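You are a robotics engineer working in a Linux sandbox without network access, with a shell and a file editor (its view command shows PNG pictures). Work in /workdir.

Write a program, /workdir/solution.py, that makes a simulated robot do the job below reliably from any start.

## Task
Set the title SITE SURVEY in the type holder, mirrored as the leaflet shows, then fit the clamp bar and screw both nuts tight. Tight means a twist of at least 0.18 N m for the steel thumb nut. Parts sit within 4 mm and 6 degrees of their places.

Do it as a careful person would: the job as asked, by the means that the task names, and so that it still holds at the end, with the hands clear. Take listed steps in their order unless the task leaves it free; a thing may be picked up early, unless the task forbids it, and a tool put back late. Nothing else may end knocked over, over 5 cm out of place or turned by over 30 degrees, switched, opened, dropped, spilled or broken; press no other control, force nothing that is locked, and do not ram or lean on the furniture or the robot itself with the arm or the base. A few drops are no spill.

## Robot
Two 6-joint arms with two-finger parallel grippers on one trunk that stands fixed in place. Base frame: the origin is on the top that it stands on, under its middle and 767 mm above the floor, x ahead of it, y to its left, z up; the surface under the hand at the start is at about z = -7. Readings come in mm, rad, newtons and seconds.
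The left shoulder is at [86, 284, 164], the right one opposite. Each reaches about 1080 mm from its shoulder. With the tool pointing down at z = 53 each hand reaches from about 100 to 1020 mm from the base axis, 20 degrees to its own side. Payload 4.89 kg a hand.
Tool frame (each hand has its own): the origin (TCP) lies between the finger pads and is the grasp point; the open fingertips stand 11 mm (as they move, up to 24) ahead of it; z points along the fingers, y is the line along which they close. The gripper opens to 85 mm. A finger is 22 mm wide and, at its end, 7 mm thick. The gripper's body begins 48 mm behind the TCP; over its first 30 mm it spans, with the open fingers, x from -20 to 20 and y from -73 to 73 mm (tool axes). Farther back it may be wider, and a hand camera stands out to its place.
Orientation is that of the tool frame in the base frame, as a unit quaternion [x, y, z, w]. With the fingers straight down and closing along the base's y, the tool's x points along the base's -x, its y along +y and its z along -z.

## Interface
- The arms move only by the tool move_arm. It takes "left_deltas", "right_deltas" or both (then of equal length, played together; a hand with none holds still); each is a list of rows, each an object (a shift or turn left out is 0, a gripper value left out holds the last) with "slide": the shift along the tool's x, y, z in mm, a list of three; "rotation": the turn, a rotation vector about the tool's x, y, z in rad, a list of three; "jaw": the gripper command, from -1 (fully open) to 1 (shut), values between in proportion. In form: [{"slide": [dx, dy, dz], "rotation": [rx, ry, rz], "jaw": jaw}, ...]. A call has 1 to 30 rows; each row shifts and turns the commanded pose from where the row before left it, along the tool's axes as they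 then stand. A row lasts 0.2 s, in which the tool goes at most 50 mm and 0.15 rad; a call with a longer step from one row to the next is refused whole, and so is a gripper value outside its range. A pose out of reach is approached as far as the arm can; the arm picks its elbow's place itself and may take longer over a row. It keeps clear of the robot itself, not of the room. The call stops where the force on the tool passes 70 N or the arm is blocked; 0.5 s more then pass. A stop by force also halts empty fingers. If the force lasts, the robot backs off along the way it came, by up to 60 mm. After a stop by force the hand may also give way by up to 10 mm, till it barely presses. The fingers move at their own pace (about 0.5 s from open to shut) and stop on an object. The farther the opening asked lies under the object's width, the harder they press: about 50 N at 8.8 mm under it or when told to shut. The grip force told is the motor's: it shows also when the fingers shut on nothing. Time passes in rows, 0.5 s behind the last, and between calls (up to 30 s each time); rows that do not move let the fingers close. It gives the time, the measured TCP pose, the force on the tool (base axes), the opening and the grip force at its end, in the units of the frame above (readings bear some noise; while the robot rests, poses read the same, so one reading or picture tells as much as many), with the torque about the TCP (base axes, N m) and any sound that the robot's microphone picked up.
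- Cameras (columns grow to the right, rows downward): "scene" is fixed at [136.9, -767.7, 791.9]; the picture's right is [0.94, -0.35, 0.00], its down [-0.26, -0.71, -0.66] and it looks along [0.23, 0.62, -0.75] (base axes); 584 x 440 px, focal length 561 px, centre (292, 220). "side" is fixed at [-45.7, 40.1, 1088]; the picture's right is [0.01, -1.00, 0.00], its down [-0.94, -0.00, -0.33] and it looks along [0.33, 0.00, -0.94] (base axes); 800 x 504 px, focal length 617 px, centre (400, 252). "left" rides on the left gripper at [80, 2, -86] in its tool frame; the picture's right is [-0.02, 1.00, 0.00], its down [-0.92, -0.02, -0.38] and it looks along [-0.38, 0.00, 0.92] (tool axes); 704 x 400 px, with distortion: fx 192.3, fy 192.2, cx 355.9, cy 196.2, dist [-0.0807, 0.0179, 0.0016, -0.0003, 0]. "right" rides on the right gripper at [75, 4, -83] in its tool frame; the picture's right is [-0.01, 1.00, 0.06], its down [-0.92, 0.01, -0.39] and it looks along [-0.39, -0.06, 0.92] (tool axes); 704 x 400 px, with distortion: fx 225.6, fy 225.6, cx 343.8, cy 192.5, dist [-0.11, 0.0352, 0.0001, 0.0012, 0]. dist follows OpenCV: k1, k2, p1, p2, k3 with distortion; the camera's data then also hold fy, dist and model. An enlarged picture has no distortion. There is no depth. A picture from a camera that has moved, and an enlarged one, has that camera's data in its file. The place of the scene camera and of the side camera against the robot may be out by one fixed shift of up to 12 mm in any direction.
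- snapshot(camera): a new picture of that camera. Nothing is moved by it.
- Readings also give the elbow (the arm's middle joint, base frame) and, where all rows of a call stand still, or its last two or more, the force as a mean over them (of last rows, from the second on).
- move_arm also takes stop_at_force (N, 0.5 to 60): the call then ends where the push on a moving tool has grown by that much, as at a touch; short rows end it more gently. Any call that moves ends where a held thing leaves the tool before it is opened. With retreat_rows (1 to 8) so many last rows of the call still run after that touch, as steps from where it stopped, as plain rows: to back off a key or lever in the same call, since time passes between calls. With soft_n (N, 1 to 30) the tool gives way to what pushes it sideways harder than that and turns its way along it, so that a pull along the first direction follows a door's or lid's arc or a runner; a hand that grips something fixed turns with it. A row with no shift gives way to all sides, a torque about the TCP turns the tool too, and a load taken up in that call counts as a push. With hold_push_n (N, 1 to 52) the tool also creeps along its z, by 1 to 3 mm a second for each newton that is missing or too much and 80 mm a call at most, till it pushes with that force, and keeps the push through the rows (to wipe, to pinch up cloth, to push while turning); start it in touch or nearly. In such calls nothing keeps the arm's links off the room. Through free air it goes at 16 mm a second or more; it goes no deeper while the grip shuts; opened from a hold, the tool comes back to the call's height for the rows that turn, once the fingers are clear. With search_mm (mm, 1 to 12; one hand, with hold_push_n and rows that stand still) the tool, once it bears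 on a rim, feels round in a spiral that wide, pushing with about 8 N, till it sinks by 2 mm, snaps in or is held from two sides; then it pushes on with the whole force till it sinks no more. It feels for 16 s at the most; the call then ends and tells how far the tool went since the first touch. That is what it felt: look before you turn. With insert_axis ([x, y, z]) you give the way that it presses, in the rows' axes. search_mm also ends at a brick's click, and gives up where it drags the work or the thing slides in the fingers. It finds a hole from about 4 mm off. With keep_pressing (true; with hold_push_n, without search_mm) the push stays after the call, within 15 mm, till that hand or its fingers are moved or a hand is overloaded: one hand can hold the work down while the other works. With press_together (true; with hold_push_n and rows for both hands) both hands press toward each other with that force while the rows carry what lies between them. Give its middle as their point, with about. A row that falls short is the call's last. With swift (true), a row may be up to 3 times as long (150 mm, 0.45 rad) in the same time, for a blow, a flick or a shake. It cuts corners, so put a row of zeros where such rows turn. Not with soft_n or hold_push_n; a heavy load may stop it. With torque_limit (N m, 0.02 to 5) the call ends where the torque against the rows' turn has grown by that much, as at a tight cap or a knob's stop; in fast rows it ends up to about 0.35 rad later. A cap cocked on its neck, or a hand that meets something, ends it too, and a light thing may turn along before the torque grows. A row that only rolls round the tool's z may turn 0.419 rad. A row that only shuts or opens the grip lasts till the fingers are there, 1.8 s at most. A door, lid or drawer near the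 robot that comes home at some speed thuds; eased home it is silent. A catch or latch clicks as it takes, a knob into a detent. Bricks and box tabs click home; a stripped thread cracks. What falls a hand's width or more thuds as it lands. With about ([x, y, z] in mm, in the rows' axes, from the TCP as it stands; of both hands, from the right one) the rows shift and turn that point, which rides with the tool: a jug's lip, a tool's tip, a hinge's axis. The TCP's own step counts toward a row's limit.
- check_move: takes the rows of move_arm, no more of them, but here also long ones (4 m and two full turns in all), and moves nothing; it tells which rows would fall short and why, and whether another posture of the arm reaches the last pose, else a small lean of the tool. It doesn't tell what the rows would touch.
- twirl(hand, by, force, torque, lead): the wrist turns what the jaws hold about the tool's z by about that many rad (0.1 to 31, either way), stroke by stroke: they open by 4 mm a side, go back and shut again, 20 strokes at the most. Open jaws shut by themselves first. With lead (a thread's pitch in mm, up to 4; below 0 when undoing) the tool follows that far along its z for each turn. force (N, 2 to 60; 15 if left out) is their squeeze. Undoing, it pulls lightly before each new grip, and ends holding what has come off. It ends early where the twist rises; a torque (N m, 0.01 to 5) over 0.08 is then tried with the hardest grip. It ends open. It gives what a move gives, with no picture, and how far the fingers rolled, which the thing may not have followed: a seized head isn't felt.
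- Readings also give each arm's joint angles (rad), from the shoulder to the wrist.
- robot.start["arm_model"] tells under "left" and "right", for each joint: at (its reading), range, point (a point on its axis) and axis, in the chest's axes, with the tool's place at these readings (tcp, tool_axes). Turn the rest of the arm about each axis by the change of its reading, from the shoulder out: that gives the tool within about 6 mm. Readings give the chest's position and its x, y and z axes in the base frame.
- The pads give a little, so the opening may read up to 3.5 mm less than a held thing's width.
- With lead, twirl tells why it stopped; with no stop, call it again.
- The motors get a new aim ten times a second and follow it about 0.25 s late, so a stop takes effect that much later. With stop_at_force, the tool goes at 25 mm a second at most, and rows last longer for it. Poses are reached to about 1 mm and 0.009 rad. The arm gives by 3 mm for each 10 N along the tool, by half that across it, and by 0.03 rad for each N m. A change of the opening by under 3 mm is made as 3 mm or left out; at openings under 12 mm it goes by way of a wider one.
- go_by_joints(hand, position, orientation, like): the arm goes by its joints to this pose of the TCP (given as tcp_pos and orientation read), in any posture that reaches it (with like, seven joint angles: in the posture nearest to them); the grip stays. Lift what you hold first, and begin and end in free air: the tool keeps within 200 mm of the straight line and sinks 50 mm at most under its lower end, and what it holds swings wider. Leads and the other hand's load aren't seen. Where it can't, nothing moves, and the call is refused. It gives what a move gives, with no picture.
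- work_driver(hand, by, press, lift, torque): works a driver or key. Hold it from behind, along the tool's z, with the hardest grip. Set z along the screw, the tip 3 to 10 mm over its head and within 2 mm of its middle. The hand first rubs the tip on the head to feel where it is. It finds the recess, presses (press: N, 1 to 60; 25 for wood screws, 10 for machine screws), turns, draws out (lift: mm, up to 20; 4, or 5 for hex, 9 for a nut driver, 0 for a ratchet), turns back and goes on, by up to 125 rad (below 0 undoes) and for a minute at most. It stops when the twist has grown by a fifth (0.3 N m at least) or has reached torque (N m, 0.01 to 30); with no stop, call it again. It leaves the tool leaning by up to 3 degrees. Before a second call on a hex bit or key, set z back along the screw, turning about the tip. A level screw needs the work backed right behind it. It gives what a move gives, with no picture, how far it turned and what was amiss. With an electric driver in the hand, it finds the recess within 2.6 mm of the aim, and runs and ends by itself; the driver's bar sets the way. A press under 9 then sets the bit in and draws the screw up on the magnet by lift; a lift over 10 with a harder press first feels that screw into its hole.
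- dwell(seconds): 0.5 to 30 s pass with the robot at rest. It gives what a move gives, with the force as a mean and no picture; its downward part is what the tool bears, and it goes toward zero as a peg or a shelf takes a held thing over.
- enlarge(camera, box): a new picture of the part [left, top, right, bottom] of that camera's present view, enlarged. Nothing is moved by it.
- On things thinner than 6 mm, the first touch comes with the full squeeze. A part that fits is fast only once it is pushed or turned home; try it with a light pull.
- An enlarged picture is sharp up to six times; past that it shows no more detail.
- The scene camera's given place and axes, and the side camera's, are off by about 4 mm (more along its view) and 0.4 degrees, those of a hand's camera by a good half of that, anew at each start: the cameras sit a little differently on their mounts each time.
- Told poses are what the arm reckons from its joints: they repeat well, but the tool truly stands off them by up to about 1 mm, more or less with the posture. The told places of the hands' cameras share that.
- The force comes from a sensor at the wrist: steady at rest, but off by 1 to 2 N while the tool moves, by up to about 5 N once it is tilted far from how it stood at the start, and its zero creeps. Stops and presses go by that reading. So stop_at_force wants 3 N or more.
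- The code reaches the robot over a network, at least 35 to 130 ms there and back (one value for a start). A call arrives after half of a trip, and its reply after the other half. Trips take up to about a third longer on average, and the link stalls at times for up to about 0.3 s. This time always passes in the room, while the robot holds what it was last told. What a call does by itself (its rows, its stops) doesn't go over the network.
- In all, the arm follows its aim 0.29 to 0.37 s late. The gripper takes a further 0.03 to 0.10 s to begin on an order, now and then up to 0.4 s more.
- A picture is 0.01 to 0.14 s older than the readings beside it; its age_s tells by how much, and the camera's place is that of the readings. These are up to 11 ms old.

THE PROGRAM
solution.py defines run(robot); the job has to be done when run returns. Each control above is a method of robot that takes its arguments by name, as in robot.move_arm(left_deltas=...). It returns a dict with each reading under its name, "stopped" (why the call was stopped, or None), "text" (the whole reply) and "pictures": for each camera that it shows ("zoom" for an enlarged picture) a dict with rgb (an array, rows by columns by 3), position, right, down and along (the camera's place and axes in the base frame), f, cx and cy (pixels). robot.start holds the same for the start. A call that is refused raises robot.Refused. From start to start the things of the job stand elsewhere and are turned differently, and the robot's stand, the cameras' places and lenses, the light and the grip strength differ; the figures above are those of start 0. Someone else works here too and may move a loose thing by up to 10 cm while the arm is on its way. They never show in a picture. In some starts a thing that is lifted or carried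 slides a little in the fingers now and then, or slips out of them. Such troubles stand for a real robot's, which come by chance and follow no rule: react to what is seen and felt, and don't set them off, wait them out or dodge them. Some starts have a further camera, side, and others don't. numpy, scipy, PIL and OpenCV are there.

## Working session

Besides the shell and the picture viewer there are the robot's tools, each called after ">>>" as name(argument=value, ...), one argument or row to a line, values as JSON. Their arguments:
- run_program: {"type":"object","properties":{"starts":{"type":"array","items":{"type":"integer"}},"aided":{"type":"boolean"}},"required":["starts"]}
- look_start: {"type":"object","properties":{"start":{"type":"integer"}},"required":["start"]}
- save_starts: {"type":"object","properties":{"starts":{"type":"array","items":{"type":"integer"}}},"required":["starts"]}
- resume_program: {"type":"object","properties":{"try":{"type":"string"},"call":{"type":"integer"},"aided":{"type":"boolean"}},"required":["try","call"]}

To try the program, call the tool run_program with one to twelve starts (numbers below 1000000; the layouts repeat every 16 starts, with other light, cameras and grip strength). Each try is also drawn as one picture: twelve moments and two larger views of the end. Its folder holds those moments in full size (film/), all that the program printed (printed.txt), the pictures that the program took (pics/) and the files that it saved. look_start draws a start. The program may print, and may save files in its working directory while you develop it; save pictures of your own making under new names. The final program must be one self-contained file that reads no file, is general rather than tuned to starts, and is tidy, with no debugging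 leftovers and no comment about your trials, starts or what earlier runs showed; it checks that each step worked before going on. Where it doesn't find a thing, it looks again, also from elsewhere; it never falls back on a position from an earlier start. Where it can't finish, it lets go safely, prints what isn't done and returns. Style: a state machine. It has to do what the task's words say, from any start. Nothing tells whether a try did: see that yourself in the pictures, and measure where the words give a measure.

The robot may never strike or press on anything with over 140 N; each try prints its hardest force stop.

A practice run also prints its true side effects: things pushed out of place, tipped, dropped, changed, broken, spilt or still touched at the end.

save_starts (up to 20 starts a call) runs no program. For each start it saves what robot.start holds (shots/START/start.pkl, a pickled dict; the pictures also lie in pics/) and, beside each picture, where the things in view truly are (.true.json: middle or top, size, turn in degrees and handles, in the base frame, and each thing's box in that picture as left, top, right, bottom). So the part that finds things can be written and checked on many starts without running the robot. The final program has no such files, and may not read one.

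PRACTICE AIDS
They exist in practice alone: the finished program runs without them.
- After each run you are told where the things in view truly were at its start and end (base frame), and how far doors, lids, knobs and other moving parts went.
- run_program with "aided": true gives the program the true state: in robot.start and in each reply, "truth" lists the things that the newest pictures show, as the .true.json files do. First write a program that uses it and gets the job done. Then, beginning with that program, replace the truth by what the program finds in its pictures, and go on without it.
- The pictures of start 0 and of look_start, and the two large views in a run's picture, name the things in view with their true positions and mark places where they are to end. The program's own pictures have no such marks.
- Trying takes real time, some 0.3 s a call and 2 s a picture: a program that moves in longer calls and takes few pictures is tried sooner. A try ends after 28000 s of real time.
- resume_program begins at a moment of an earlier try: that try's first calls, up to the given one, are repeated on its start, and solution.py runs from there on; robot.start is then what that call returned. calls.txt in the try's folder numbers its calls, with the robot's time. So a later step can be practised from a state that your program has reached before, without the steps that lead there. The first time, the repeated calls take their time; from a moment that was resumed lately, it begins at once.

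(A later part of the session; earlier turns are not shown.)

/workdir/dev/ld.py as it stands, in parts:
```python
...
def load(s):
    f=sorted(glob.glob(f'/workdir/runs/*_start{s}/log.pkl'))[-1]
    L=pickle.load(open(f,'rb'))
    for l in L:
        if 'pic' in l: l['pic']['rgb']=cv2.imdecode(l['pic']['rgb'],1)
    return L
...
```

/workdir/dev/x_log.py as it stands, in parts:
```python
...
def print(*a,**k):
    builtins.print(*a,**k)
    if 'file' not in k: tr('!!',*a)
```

View /workdir/runs/040_start1109/film.png

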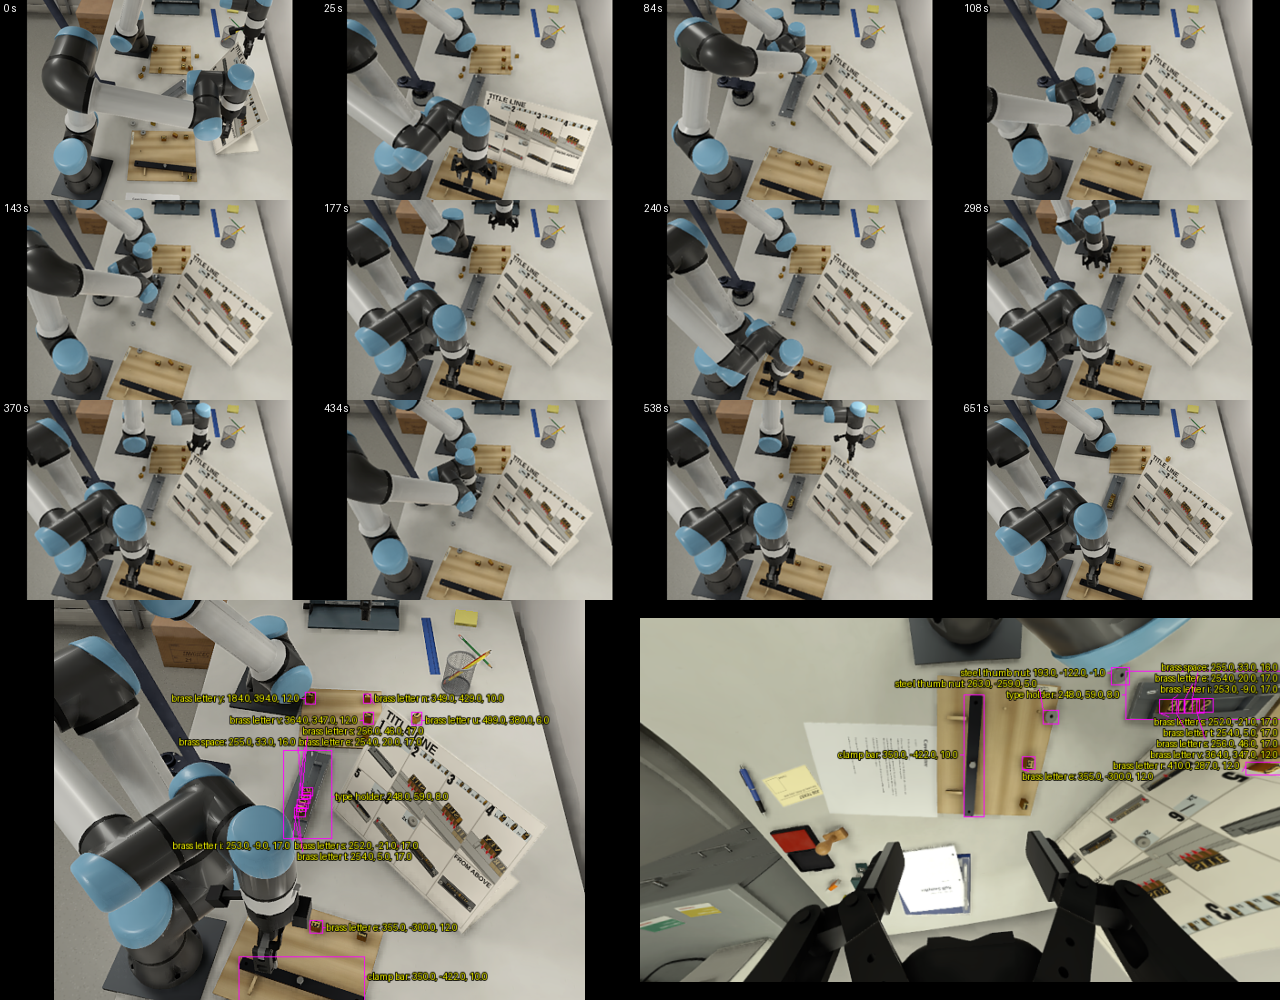

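```bash
cd /workdir/runs/040_start1109; ls; ls pics | wc -l; head -c 6000 calls.txt; cat /workdir/dev/s4_plan.py
```

```text
calls.txt
film
film.png
pics
printed.txt
solution.py
338
1 2.9 s move_arm
2 6.0 s move_arm
3 6.1 s check_move
4 9.2 s move_arm
5 9.2 s enlarge
6 9.3 s enlarge
7 9.6 s enlarge
8 9.6 s enlarge
9 9.7 s check_move
10 10.8 s move_arm
11 10.8 s enlarge
12 10.9 s enlarge
13 10.9 s check_move
14 12.0 s move_arm
15 12.1 s enlarge
16 12.1 s enlarge
17 12.2 s check_move
18 13.3 s move_arm
19 13.3 s enlarge
20 13.4 s enlarge
21 13.5 s check_move
22 14.6 s move_arm
23 14.6 s enlarge
24 14.7 s enlarge
25 14.7 s check_move
26 15.8 s move_arm
27 15.9 s enlarge
28 15.9 s enlarge
29 16.0 s check_move
30 17.1 s move_arm
31 17.1 s enlarge
32 17.2 s enlarge
33 17.3 s check_move
34 21.4 s move_arm
35 21.4 s check_move
36 24.5 s move_arm
37 24.6 s enlarge
38 24.6 s enlarge
39 24.8 s enlarge
40 24.9 s enlarge
41 24.9 s check_move
42 26.0 s move_arm
43 26.1 s enlarge
44 26.1 s enlarge
45 26.2 s check_move
46 27.5 s move_arm
47 27.5 s enlarge
48 27.6 s enlarge
49 27.6 s check_move
50 28.9 s move_arm
51 29.0 s enlarge
52 29.0 s enlarge
53 29.1 s check_move
54 30.4 s move_arm
55 30.4 s enlarge
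56 30.5 s enlarge
57 30.6 s check_move
58 31.8 s move_arm
59 31.9 s enlarge
60 31.9 s enlarge
61 32.0 s check_move
62 33.1 s move_arm
63 33.1 s enlarge
64 33.2 s enlarge
65 53.2 s check_move
66 55.5 s move_arm
67 55.5 s enlarge
68 55.6 s check_move
69 58.5 s move_arm
70 58.6 s enlarge
71 58.7 s check_move
72 60.4 s move_arm
73 60.4 s enlarge
74 60.5 s check_move
75 63.4 s move_arm
76 63.4 s enlarge
77 83.7 s check_move
78 87.6 s move_arm
79 87.6 s enlarge
80 88.2 s check_move
81 92.3 s move_arm
82 92.4 s enlarge
83 92.8 s check_move
84 95.5 s move_arm
85 95.6 s enlarge
86 95.7 s check_move
87 102.4 s move_arm
88 103.7 s move_arm
89 103.7 s enlarge
90 108.0 s check_move
91 110.5 s move_arm
92 110.6 s enlarge
93 111.8 s check_move
94 118.5 s move_arm
95 119.9 s move_arm
96 120.0 s enlarge
97 120.8 s check_move
98 123.0 s move_arm
99 123.1 s enlarge
100 123.2 s check_move
101 126.1 s move_arm
102 126.1 s enlarge
103 134.6 s check_move
104 136.3 s move_arm
105 136.3 s enlarge
106 138.8 s move_arm
107 141.4 s move_arm
108 142.9 s move_arm
109 143.5 s check_move
110 144.4 s move_arm
111 144.4 s enlarge
112 144.6 s check_move
113 147.4 s move_arm
114 147.5 s enlarge
115 147.6 s check_move
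116 149.3 s move_arm
117 149.3 s enlarge
118 150.4 s check_move
119 152.3 s move_arm
120 152.3 s enlarge
121 152.5 s check_move
122 159.2 s move_arm
123 160.4 s move_arm
124 160.5 s enlarge
125 160.6 s check_move
126 162.3 s move_arm
127 162.3 s enlarge
128 163.2 s check_move
129 168.1 s move_arm
130 168.2 s check_move
131 170.8 s move_arm
132 170.9 s enlarge
133 172.6 s check_move
134 175.8 s move_arm
135 175.9 s enlarge
136 176.0 s enlarge
137 176.0 s check_move
138 177.3 s move_arm
139 177.4 s enlarge
140 177.4 s enlarge
141 177.5 s check_move
142 178.8 s move_arm
143 178.8 s enlarge
144 178.9 s enlarge
145 178.9 s check_move
146 180.0 s move_arm
147 180.1 s enlarge
148 180.2 s enlarge
149 180.2 s check_move
150 181.5 s move_arm
151 181.6 s enlarge
152 181.6 s enlarge
153 181.7 s check_move
154 183.2 s move_arm
155 183.2 s enlarge
156 183.3 s enlarge
157 183.3 s check_move
158 184.6 s move_arm
159 184.6 s enlarge
160 184.7 s enlarge
161 184.8 s check_move
162 189.1 s move_arm
163 189.1 s check_move
164 192.2 s move_arm
165 192.3 s enlarge
166 192.3 s enlarge
167 192.4 s check_move
168 193.7 s move_arm
169 193.7 s enlarge
170 193.8 s enlarge
171 193.8 s check_move
172 194.9 s move_arm
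173 195.0 s enlarge
174 195.0 s enlarge
175 195.1 s check_move
176 196.6 s move_arm
177 196.6 s enlarge
178 196.7 s enlarge
179 196.8 s check_move
180 197.8 s move_arm
181 197.9 s enlarge
182 198.0 s enlarge
183 198.0 s check_move
184 199.1 s move_arm
185 199.2 s enlarge
186 199.2 s enlarge
187 199.3 s check_move
188 200.4 s move_arm
189 200.6 s enlarge
190 200.6 s enlarge
191 205.3 s check_move
192 212.0 s move_arm
193 213.7 s move_arm
194 213.7 s enlarge
195 213.8 s check_move
196 216.7 s move_arm
197 216.8 s enlarge
198 216.9 s check_move
199 218.6 s move_arm
200 218.6 s enlarge
201 218.7 s check_move
202 221.6 s move_arm
203 221.6 s enlarge
204 239.6 s check_move
205 241.6 s move_arm
206 241.7 s enlarge
207 241.8 s check_move
208 244.7 s move_arm
209 244.7 s enlarge
210 244.9 s check_move
211 246.4 s move_arm
212 246.4 s enlarge
213 246.6 s check_move
214 249.4 s move_arm
215 249.5 s enlarge
216 249.7 s check_move
217 252.4 s move_arm
218 252.4 s enlarge
219 252.6 s check_move
220 255.4 s move_arm
221 255.5 s enlarge
222 256.1 s check_move
223 257.8 s move_arm
224 257.9 s enlarge
225 258.0 s check_move
226 260.9 s move_arm
227 260.9 s enlarge
228 261.7 s check_move
229 263.0 s move_arm
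230 263.0 s enlarge
231 263.1 s check_move
232 266.0 s move_arm
233 266.1 s enlarge
234 266.8 s check_move
235 267.9 s move_arm
236 267.9 s enlarge
237 268.0 s check_move
238 270.9 s move_arm
239 271.0 s enlarge
240 271.9 s check_move
241 278.6 s move_arm
242 279.9 s move_arm
243 279.9 s enlarge
244 281.1 s check_move
245 282.8 s move_arm
246 282.9 s enlarge
247 283.0 s check_move
248 285.9 s move_arm
249 285.9 s enlarge
250 287.2 s check_move
251 289.9 s move_arm
252 290.1 s check_move
253 294.5 s move_arm
254 294.6 s enlarge
255 294.7 s check_move
256 297.6 s move_arm
257 297.6 s enlarge
258 298.5 s check_move
259 299.8 s move_arm
260 299.9 s enlarge
261 300.0 s check_move
262 302.9 s move_arm
263 302.9 s enlarge
264 304.1 s check_move
265 305.6 s move_arm
266 305.7 s enlarge
267 305.8 s check_move
268 308.7 s move_arm
269 308.7 s enlarge
270 310.0 s check_move
271 311.3 s move_arm
272 311.3 s enlarge
273 311.4 s check_move
274 314.3 s move_arm
275 314.4 s enlarge
276 315.5 s check_move
277 316.4 s move_arm
278 316.4 s enlarge
279 316.5 s check_move
280 319.4 s move_arm
281 319.5 s enlarge
282 320.4 s check_move
283 321.5 s move_arm
284 321.5 s enlarge
285 321.7 s check_move
286 324.6 s move_arm
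287 324.6 s enlarge
288 325.4 s check_move
289 326.8 s move_arm
290 326.8 s enlarge
291 326.9 s check_move
292 329.8 s move_arm
293 329.9 s e

# ---------------------------------------------------------------- room to move, and ways to hold a part

HOVER = 45.0
ROOMY = 25.0
LOW_THINGS = 18.0
MOST_LEAN = 57.0


def stand_points(arms):
    """Points on the robot's own stand: the feet and plates of the arms, and the pole between them."""
    points = [at_height(circle(0, 0, 62 if z < 130 else 35), z) for z in range(0, 400, 12)]
    for arm in arms:
        points += [at_height(circle(*arm.base[:2], FOOT_RADIUS), z) for z in range(0, 110, 12)]
        points.append(at_height(grid(12, 96, 96) + arm.base[:2], 2))
    return np.vstack(points)


class Obstacles:
    """Points that a hand has to stay clear of, above a desk."""

    def __init__(self, points, desk):
        self.points, self.tree, self.desk = points, cKDTree(points), desk

    def room(self, arm, pose, gap, load=None):
        """The least distance from the wrist, the hand and its load (tool frame) to an obstacle."""
        wrist, shoulder = np.split(arm.joints(pose.pos, pose.rot[:, 2]), [3])
        rooms = [self.tree.query(wrist)[0].min() - JOINT_RADIUS, wrist[:, 2].min() - self.desk - JOINT_RADIUS,
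                 cdist(wrist, arm.neighbour).min() - LINK_RADIUS - JOINT_RADIUS]
        for body in arm.bodies(pose, gap, load):
            half = np.ptp(body.shape.corners, axis=0) / 2 + ROOMY
            near = self.points[np.all(np.abs(body.local(self.points) - body.shape.middle) < half, 1)]
            rooms += [body.distance(near).min(initial=ROOMY), body.distance(shoulder)[0] - LINK_RADIUS,
                      body.distance(arm.neighbour).min() - JOINT_RADIUS]
        return min(rooms)

    def room_to_pass(self, arm, pose, gap, load):
        """The room for a hand on its way, which also has to clear the boards and what else lies flat."""
        lowest = min(body.corners[:, 2].min() for body in arm.bodies(pose, gap, load))
        return min(lowest - self.desk - LOW_THINGS, self.room(arm, pose, gap, load))


def crowding(room):
    """The cost of working with so little room."""
    return 10 * np.exp(-room / 4) if room > -1 else np.inf


def cheapest(options, surcharge):
    """Of the (cost, option) pairs, the option that costs least with its surcharge, or None."""
    best, least = None, np.inf
    for cost, option in sorted(options, key=lambda pair: pair[0]):
        if cost >= least - 0.1:
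            break
        cost += surcharge(option)
        if cost < least:
            best, least = option, cost
    return best


@dataclass
class Grasp:
    """A way to take a part. hold is the tool's pose in the part's frame.

    rest is None if the part can go to its seat like this. Otherwise it is put down on the way,
    with the axis rest pointing up, and taken anew.
    """

    arm: Arm
    part: Body
    hold: Pose
    width: float
    opening: float
    rest: np.ndarray = None

    @property
    def tool(self):
        return self.part.pose @ self.hold


def variants(part):
    """The part in each of the frames that its symmetry makes alike."""
    count = {"nut": 24, "bar": 2, "I": 2, " ": 2}.get(part.name, 1)
    return [part.turned(turn(Z, 360 * i / count)) for i in range(count)]


def seating_holds(part):
    """The holds with which the fingers clear the holder and what is on it, and the width between them.

    A piece is held with the pads' edges just short of the side that meets its neighbour.
    """
    scale = part.scale
    if part.name == "nut":
        width, yaws, tip = 2 * NUT_RADIUS, (0,), (0, 0, 4.2)
    elif part.name == "bar":
        width, yaws, tip = 2 * KNOB_RADIUS, (-90, 90), (0, -2, BAR_THICKNESS * scale + 2)
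    else:
        width, yaws, tip = DEPTH, (0, 180), (WIDTHS[part.name] * scale / 2 - 12.4, 0, (FENCE_TOP - FLOOR) * scale + 2.3)
    width *= scale
    return [Pose(upright(yaw), tip).backed(tip_ahead(width)) for yaw in yaws], width


def handle_of(part):
    """The middle of what the fingers may take, the points that they must stay above, and the ways to close."""
    if part.name in WIDTHS:
        closings = [(s * axis, size) for axis, size in zip((X, Y, Z), piece_size(part.name)) for s in (-1, 1)]
        return part.shape.middle, part.shape.corners, closings
    axes = at_height(circle(0, 0, 1, 24), 0)
    if part.name == "nut":
        return NUT.middle, NUT.corners, [(axis, 2 * NUT_RADIUS) for axis in axes]
    collar = at_height(circle(0, 0, 1), BAR_THICKNESS)
    return Z * (BAR_THICKNESS + KNOB_TOP) / 2, collar, [(axis, 2 * KNOB_RADIUS) for axis in axes]


def shifting_holds(arm, part, rest):
    """The holds by which the part can be lifted as it lies and put down with the axis rest up.

    Each comes with the width between the fingers and a cost. The bar is steadiest between
    fingers that close along it.
    """
    middle, ground, closings = handle_of(part)
    ups = np.array([part.up, rest])
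    for closing, width in closings:
        if np.abs(ups @ closing).max() > 0.55:
            continue
        width *= part.scale
        down = unit(across(-ups.sum(0), closing))
        for lean, (clearance, cost) in itertools.product(range(-52, 53, 4), ((9.2, 0.0), (7.2, 0.7), (1.3, 1.0))):
            rot = turn(closing, lean) @ np.c_[np.cross(closing, down), closing, down]
            if max(degrees_between(-rot[:, 2], up) for up in ups) > MOST_LEAN:
                continue
            hold, raised = Pose(rot, middle * part.scale).backed(tip_ahead(width) - 3), 0.0
            for up in ups:
                hand, camera = arm.bodies(hold, width + 4)
                bulk = np.vstack([hand.corners[hand.shape.corners[:, 2] < -30], camera.corners])
                floor = part.scale * (ground @ up).min()
                lift = max(0.0, floor + clearance - (hand.corners @ up).min(), floor + 10 - (bulk @ up).min())
                hold, raised = hold.shifted(lift * unit(across(up, closing))), raised + lift
            if raised < 6:
                yield hold, width, cost + abs(lean) / 30 + raised / 3 + 1.5 * abs(closing[1]) * (part.name == "bar")


def rests_of(part):
    """The axes that may point up after putting the part down, each with the steps that it leaves to do."""
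    if part.name in WIDTHS and part.up[2] < 0.7:
        return [(Z, 1)] + [(axis, 2) for axis in (X, -X, Y, -Y)]
    return [(Z, 1)]


def nearest_rest(arm, load, rest):
    """The axis of the load nearest to rest that can point up while the hand stays off the desk."""
    for share in np.linspace(0, 1, 13):
        up = unit((1 - share) * rest - share * load.up)
        hand, camera, part = (body.corners @ load.pose.rot @ up for body in arm.bodies(Pose(), arm.gap + 9, load))
        if min(hand.min() + 0.5, camera.min() - 7) > part.min():
            break
    return up


def roughness(grasp):
    """From 0 to 1, how clearly edges show on the ground where the fingertips come down close to it."""
    part, half = grasp.part, grasp.opening / 2
    ground = part.corners[:, 2].min()
    tips = grid(1.0, PAD_HALF_WIDTH + 2, half + PAD_THICKNESS + 5)
    tips = grasp.tool(at_height(tips[np.abs(tips[:, 1]) > grasp.width / 2 + 1], tip_ahead(grasp.opening)))
    tips = at_height(tips[tips[:, 2] < ground + 9, :2], ground)
    found = [0.0]
    for view in part.views:
        shown = view.shows(tips) & ~part.hides(tips, view.eye, 2.0)
        if shown.sum() > 20:
            energy = sample(view.structure, view.project(tips[None, shown]))[0] @ (1, 0, 1)
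            found.append(np.sort(energy / (energy + 1.5))[-20:].mean())
    return max(found) ** 2
```

>>> look_start(
  start=1109,
)

```text
time: 0.0
left_tcp_pos: [656.4, 231.4, 237.8]
left_orientation: [0.0, 1.0, 0.0, 0.001]
left_force: [0.0, 0.0, 0.0]
left_ft_torque: [0.0, 0.0, 0.0]
left_finger_gap: 85.3
left_grasp_force: 0.0
left_joint angles: [0.091, 0.309, 0.0, 1.492, 1.803, 1.571, 0.091]
left_elbow: [188.0, 401.1, 568.9]
right_tcp_pos: [588.3, -199.0, 237.7]
right_orientation: [0.0, 1.0, 0.0, -0.001]
right_force: [0.0, 0.0, 0.0]
right_ft_torque: [0.0, 0.0, 0.0]
right_finger_gap: 85.3
right_grasp_force: 0.1
right_joint angles: [0.161, 0.187, 0.0, 1.648, 1.833, 1.571, 0.161]
right_elbow: [136.0, -400.9, 582.1]
chest position: [0.1, 0.1, 164.1]
chest axes: [[1.0, 0.0, 0.0], [0.0, 1.0, 0.0], [0.0, 0.0, 1.0]]
pictures: runs/041_start1109/pics/000_scene.png, runs/041_start1109/pics/000_right.png, runs/041_start1109/pics/000_left.png, runs/041_start1109/pics/000_side.png
```

>>> save_starts(
  starts=[1109],
)

```text
shots/1109: start.pkl, pics/000_scene.true.json, pics/000_right.true.json, pics/000_left.true.json, pics/000_side.true.json
```

```bash
cd /workdir/runs/040_start1109; ls film; ls pics | head -20; ls /workdir/shots | tr '\n' ' '
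```

```text
00_0s.png
01_25s.png
02_84s.png
03_108s.png
04_143s.png
05_177s.png
06_240s.png
07_298s.png
08_370s.png
09_434s.png
10_538s.png
11_651s.png
000_left.json
000_left.png
000_right.json
000_right.png
000_scene.json
000_scene.png
000_side.json
000_side.png
006_zoom.json
006_zoom.png
007_zoom.json
007_zoom.png
008_zoom.json
008_zoom.png
009_zoom.json
009_zoom.png
012_zoom.json
012_zoom.png
013_zoom.json
013_zoom.png
0 1 10 100002 1026 1028 1029 1030 1031 1032 1033 1034 1036 1037 1038 1040 1041 1042 1043 1049 1050 1051 1053 1054 11 1109 12 13 14 15 16 17 18 19 2 20 21 22 23 24 25 26 27 28 29 3 30 31 32 33 34 35 36 37 38 39 4 40 41 42 43 44 45 46 47 5 50 54 56 58 6 61 62 63 66 7 74 77 78 79 8 9 
```

```bash
cd /workdir
python3 - <<'E'
import cv2,numpy as np
d='runs/040_start1109/pics/'
a=[cv2.imread(d+f'000_{k}.png') for k in ('scene','side','left','right')]
def pad(i,w,h):
    o=np.zeros((h,w,3),np.uint8);o[:i.shape[0],:i.shape[1]]=i[:h,:w];return o
print([i.shape for i in a])
cv2.imwrite('pics/a.png',np.vstack([np.hstack([pad(a[0],800,510),pad(a[1],800,510)]),np.hstack([pad(a[2],800,480),pad(a[3],800,480)])]))
E
python3 - <<'E'
import pickle,glob,json,os,numpy as np
rows=[]
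for d in glob.glob('/workdir/shots/*'):
    s=int(d.split('/')[-1]);st=pickle.load(open(d+'/start.pkl','rb'))
    lf=None
    for f in glob.glob(d+'/pics/*.true.json'):
        t=json.load(open(f))
        for th in (t if isinstance(t,list) else t.get('things',[])):
            if 'leaflet' in th.get('name',''): lf=th
    rows.append((s%16,s,st['left_tcp_pos'],st['right_tcp_pos'],{k:v for k,v in (lf or {}).items() if k in('middle','size','turn','turned')}))
for r in sorted(rows): print(*r)
E
```

```text
[(440, 584, 3), (504, 800, 3), (400, 704, 3), (400, 704, 3)]
0 0 [550.5, 377.5, 276.8] [554.9, -81.4, 313.2] {'size': [402.0, 184.0, 254.0]}
0 16 [519.8, 415.9, 312.9] [557.2, -69.6, 263.7] {'size': [402.0, 184.0, 254.0]}
0 32 [572.5, 520.3, 330.4] [558.4, -48.6, 328.8] {'size': [402.0, 184.0, 254.0]}
0 1040 [477.5, 375.9, 286.0] [555.0, -86.0, 264.5] {'size': [402.0, 184.0, 254.0]}
1 1 [516.2, 509.3, 284.8] [560.7, -25.6, 255.9] {'size': [393.0, 180.0, 248.0]}
1 17 [590.4, 492.9, 252.0] [474.7, 8.3, 321.2] {}
1 33 [476.7, 550.7, 251.6] [474.3, 20.5, 294.7] {}
1 1041 [500.1, 421.0, 322.9] [474.1, 14.7, 258.9] {'size': [393.0, 180.0, 248.0]}
2 2 [530.1, 184.1, 275.6] [509.4, -234.3, 298.9] {}
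2 18 [517.9, 216.6, 261.1] [608.4, -211.2, 306.5] {}
2 34 [609.6, 306.0, 253.8] [608.8, -221.4, 263.1] {}
2 50 [648.7, 314.5, 249.7] [621.0, -311.0, 243.5] {}
2 66 [623.2, 182.9, 239.9] [574.5, -307.7, 297.7] {}
2 1026 [596.4, 202.5, 251.0] [642.3, -226.9, 252.8] {'size': [430.0, 197.0, 272.0]}
2 1042 [522.1, 206.1, 297.7] [552.2, -241.7, 236.2] {}
2 100002 [505.6, 243.5, 329.8] [631.4, -213.6, 269.4] {'size': [430.0, 197.0, 272.0]}
3 3 [618.2, 329.9, 329.0] [541.0, -147.4, 242.5] {'size': [417.0, 191.0, 264.0]}
3 19 [521.8, 308.1, 234.3] [536.8, -164.7, 286.4] {}
3 35 [575.3, 281.4, 259.8] [543.2, -141.0, 341.9] {}
3 1043 [638.6, 365.0, 308.8] [591.4, -203.8, 274.7] {}
4 4 [553.0, 228.4, 328.7] [593.1, -320.4, 310.1] {'size': [453.0, 208.0, 286.0]}
4 20 [571.4, 196.2, 242.4] [658.5, -366.4, 283.7] {'size': [453.0, 208.0, 286.0]}
4 36 [603.6, 225.1, 287.4] [568.3, -324.8, 285.1] {'size': [453.0, 208.0, 286.0]}
4 1028 [620.7, 254.7, 253.7] [587.9, -320.4, 287.7] {'size': [453.0, 208.0, 286.0]}
5 5 [620.3, 336.2, 284.0] [537.6, -157.9, 328.8] {}
5 21 [568.0, 295.2, 295.4] [562.9, -214.5, 272.0] {}
5 37 [638.5, 379.0, 252.3] [621.4, -172.4, 304.3] {}
5 1029 [505.7, 243.7, 312.7] [641.4, -238.8, 296.2] {}
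5 1109 [656.4, 231.4, 237.8] [588.3, -199.0, 237.7] {'size': [430.0, 197.0, 272.0]}
6 6 [516.2, 219.0, 260.7] [620.8, -331.1, 316.8] {}
6 22 [583.0, 253.3, 287.2] [572.1, -304.3, 246.9] {}
6 38 [525.1, 198.0, 278.1] [624.8, -314.4, 320.2] {}
6 54 [644.3, 300.2, 244.6] [530.5, -181.8, 321.7] {}
6 1030 [524.6, 200.3, 336.9] [598.8, -310.1, 324.3] {}
7 7 [611.6, 185.8, 238.4] [546.9, -344.8, 273.2] {}
7 23 [565.8, 203.9, 312.7] [629.6, -268.8, 331.0] {'size': [432.0, 198.0, 273.0]}
7 39 [530.4, 182.9, 324.2] [526.6, -323.0, 308.3] {}
7 1031 [582.8, 214.4, 333.2] [637.0, -426.4, 254.7] {}
8 8 [535.2, 285.8, 245.4] [626.6, -147.9, 244.3] {'size': [397.0, 182.0, 251.0]}
8 24 [558.6, 340.5, 233.7] [550.8, -107.7, 266.2] {'size': [397.0, 182.0, 251.0]}
8 40 [492.6, 268.7, 311.5] [553.5, -90.2, 327.8] {'size': [397.0, 182.0, 251.0]}
8 56 [620.6, 381.4, 264.7] [664.1, -202.7, 265.6] {}
8 1032 [580.4, 387.3, 325.5] [550.3, -110.3, 266.2] {'size': [397.0, 182.0, 251.0]}
9 9 [315.3, 731.0, 271.9] [474.5, 18.7, 290.9] {}
9 25 [343.9, 746.4, 306.0] [557.6, -61.9, 341.0] {}
9 41 [340.3, 743.8, 304.8] [559.6, -39.7, 250.0] {'size': [452.0, 207.0, 286.0]}
9 1033 [331.6, 738.3, 346.1] [474.6, -20.9, 337.8] {}
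9 1049 [317.6, 732.0, 257.5] [559.0, -45.6, 251.3] {}
10 10 [560.3, 422.3, 245.5] [559.6, -38.4, 340.0] {}
10 26 [551.6, 423.5, 271.6] [595.2, -54.7, 274.4] {'size': [433.0, 199.0, 274.0]}
10 42 [656.4, 400.8, 246.4] [549.2, -115.2, 319.0] {}
10 58 [512.7, 311.1, 330.9] [556.6, -69.6, 344.6] {'size': [433.0, 199.0, 274.0]}
10 74 [568.6, 457.3, 334.9] [543.2, -140.1, 321.8] {'size': [433.0, 199.0, 274.0]}
10 1034 [537.7, 464.8, 243.0] [613.0, -81.7, 267.3] {'size': [433.0, 199.0, 274.0]}
10 1050 [479.5, 384.3, 268.2] [552.1, -99.7, 255.7] {'size': [433.0, 199.0, 274.0]}
11 11 [614.4, 317.5, 312.2] [530.1, -289.6, 289.1] {}
11 27 [673.5, 321.6, 241.8] [525.6, -197.9, 331.9] {}
11 43 [636.5, 196.1, 237.4] [555.7, -250.4, 261.5] {'size': [407.0, 186.0, 257.0]}
11 1051 [652.3, 316.6, 315.2] [522.9, -202.9, 337.0] {'size': [407.0, 186.0, 257.0]}
12 12 [480.6, 289.3, 333.1] [547.8, -120.6, 249.2] {'size': [448.0, 206.0, 283.0]}
12 28 [557.1, 308.7, 311.9] [536.7, -163.4, 250.2] {'size': [448.0, 206.0, 283.0]}
12 44 [651.6, 335.6, 316.8] [546.2, -128.2, 339.5] {}
12 1036 [679.7, 399.2, 289.0] [419.6, -556.6, 353.3] {}
13 13 [640.1, 379.8, 330.9] [555.1, -85.3, 303.2] {}
13 29 [499.1, 326.8, 347.1] [534.8, -169.7, 320.2] {}
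13 45 [493.2, 351.5, 263.8] [625.1, -172.9, 260.6] {}
13 61 [551.3, 268.0, 313.2] [542.7, -141.5, 321.1] {}
13 77 [537.0, 337.1, 326.3] [541.9, -146.1, 315.8] {}
13 1037 [480.2, 290.2, 345.4] [592.6, -216.3, 251.0] {}
13 1053 [577.2, 317.5, 295.2] [551.3, -105.5, 343.5] {}
14 14 [644.2, 292.0, 266.9] [541.7, -146.0, 336.0] {}
14 30 [618.0, 297.2, 319.4] [535.7, -167.0, 255.8] {'size': [442.0, 203.0, 279.0]}
14 46 [646.9, 302.5, 256.0] [533.4, -173.5, 285.9] {}
14 62 [557.9, 353.2, 231.8] [627.9, -127.0, 250.1] {}
14 78 [649.9, 287.9, 303.7] [654.0, -220.4, 240.8] {'size': [442.0, 203.0, 279.0]}
14 1038 [488.9, 275.0, 325.4] [625.3, -245.9, 309.5] {'size': [442.0, 203.0, 279.0]}
14 1054 [594.9, 318.5, 281.5] [649.5, -197.3, 250.9] {'size': [442.0, 203.0, 279.0]}
15 15 [509.3, 235.2, 294.7] [598.9, -247.1, 281.5] {'size': [454.0, 208.0, 287.0]}
15 31 [488.1, 277.3, 319.1] [518.1, -215.1, 330.2] {'size': [454.0, 208.0, 287.0]}
15 47 [630.7, 301.2, 254.1] [519.8, -212.5, 343.5] {}
15 63 [551.8, 235.9, 266.0] [547.5, -122.5, 277.4] {'size': [454.0, 208.0, 287.0]}
15 79 [471.0, 305.2, 343.1] [544.9, -133.5, 289.2] {'size': [454.0, 208.0, 287.0]}
```

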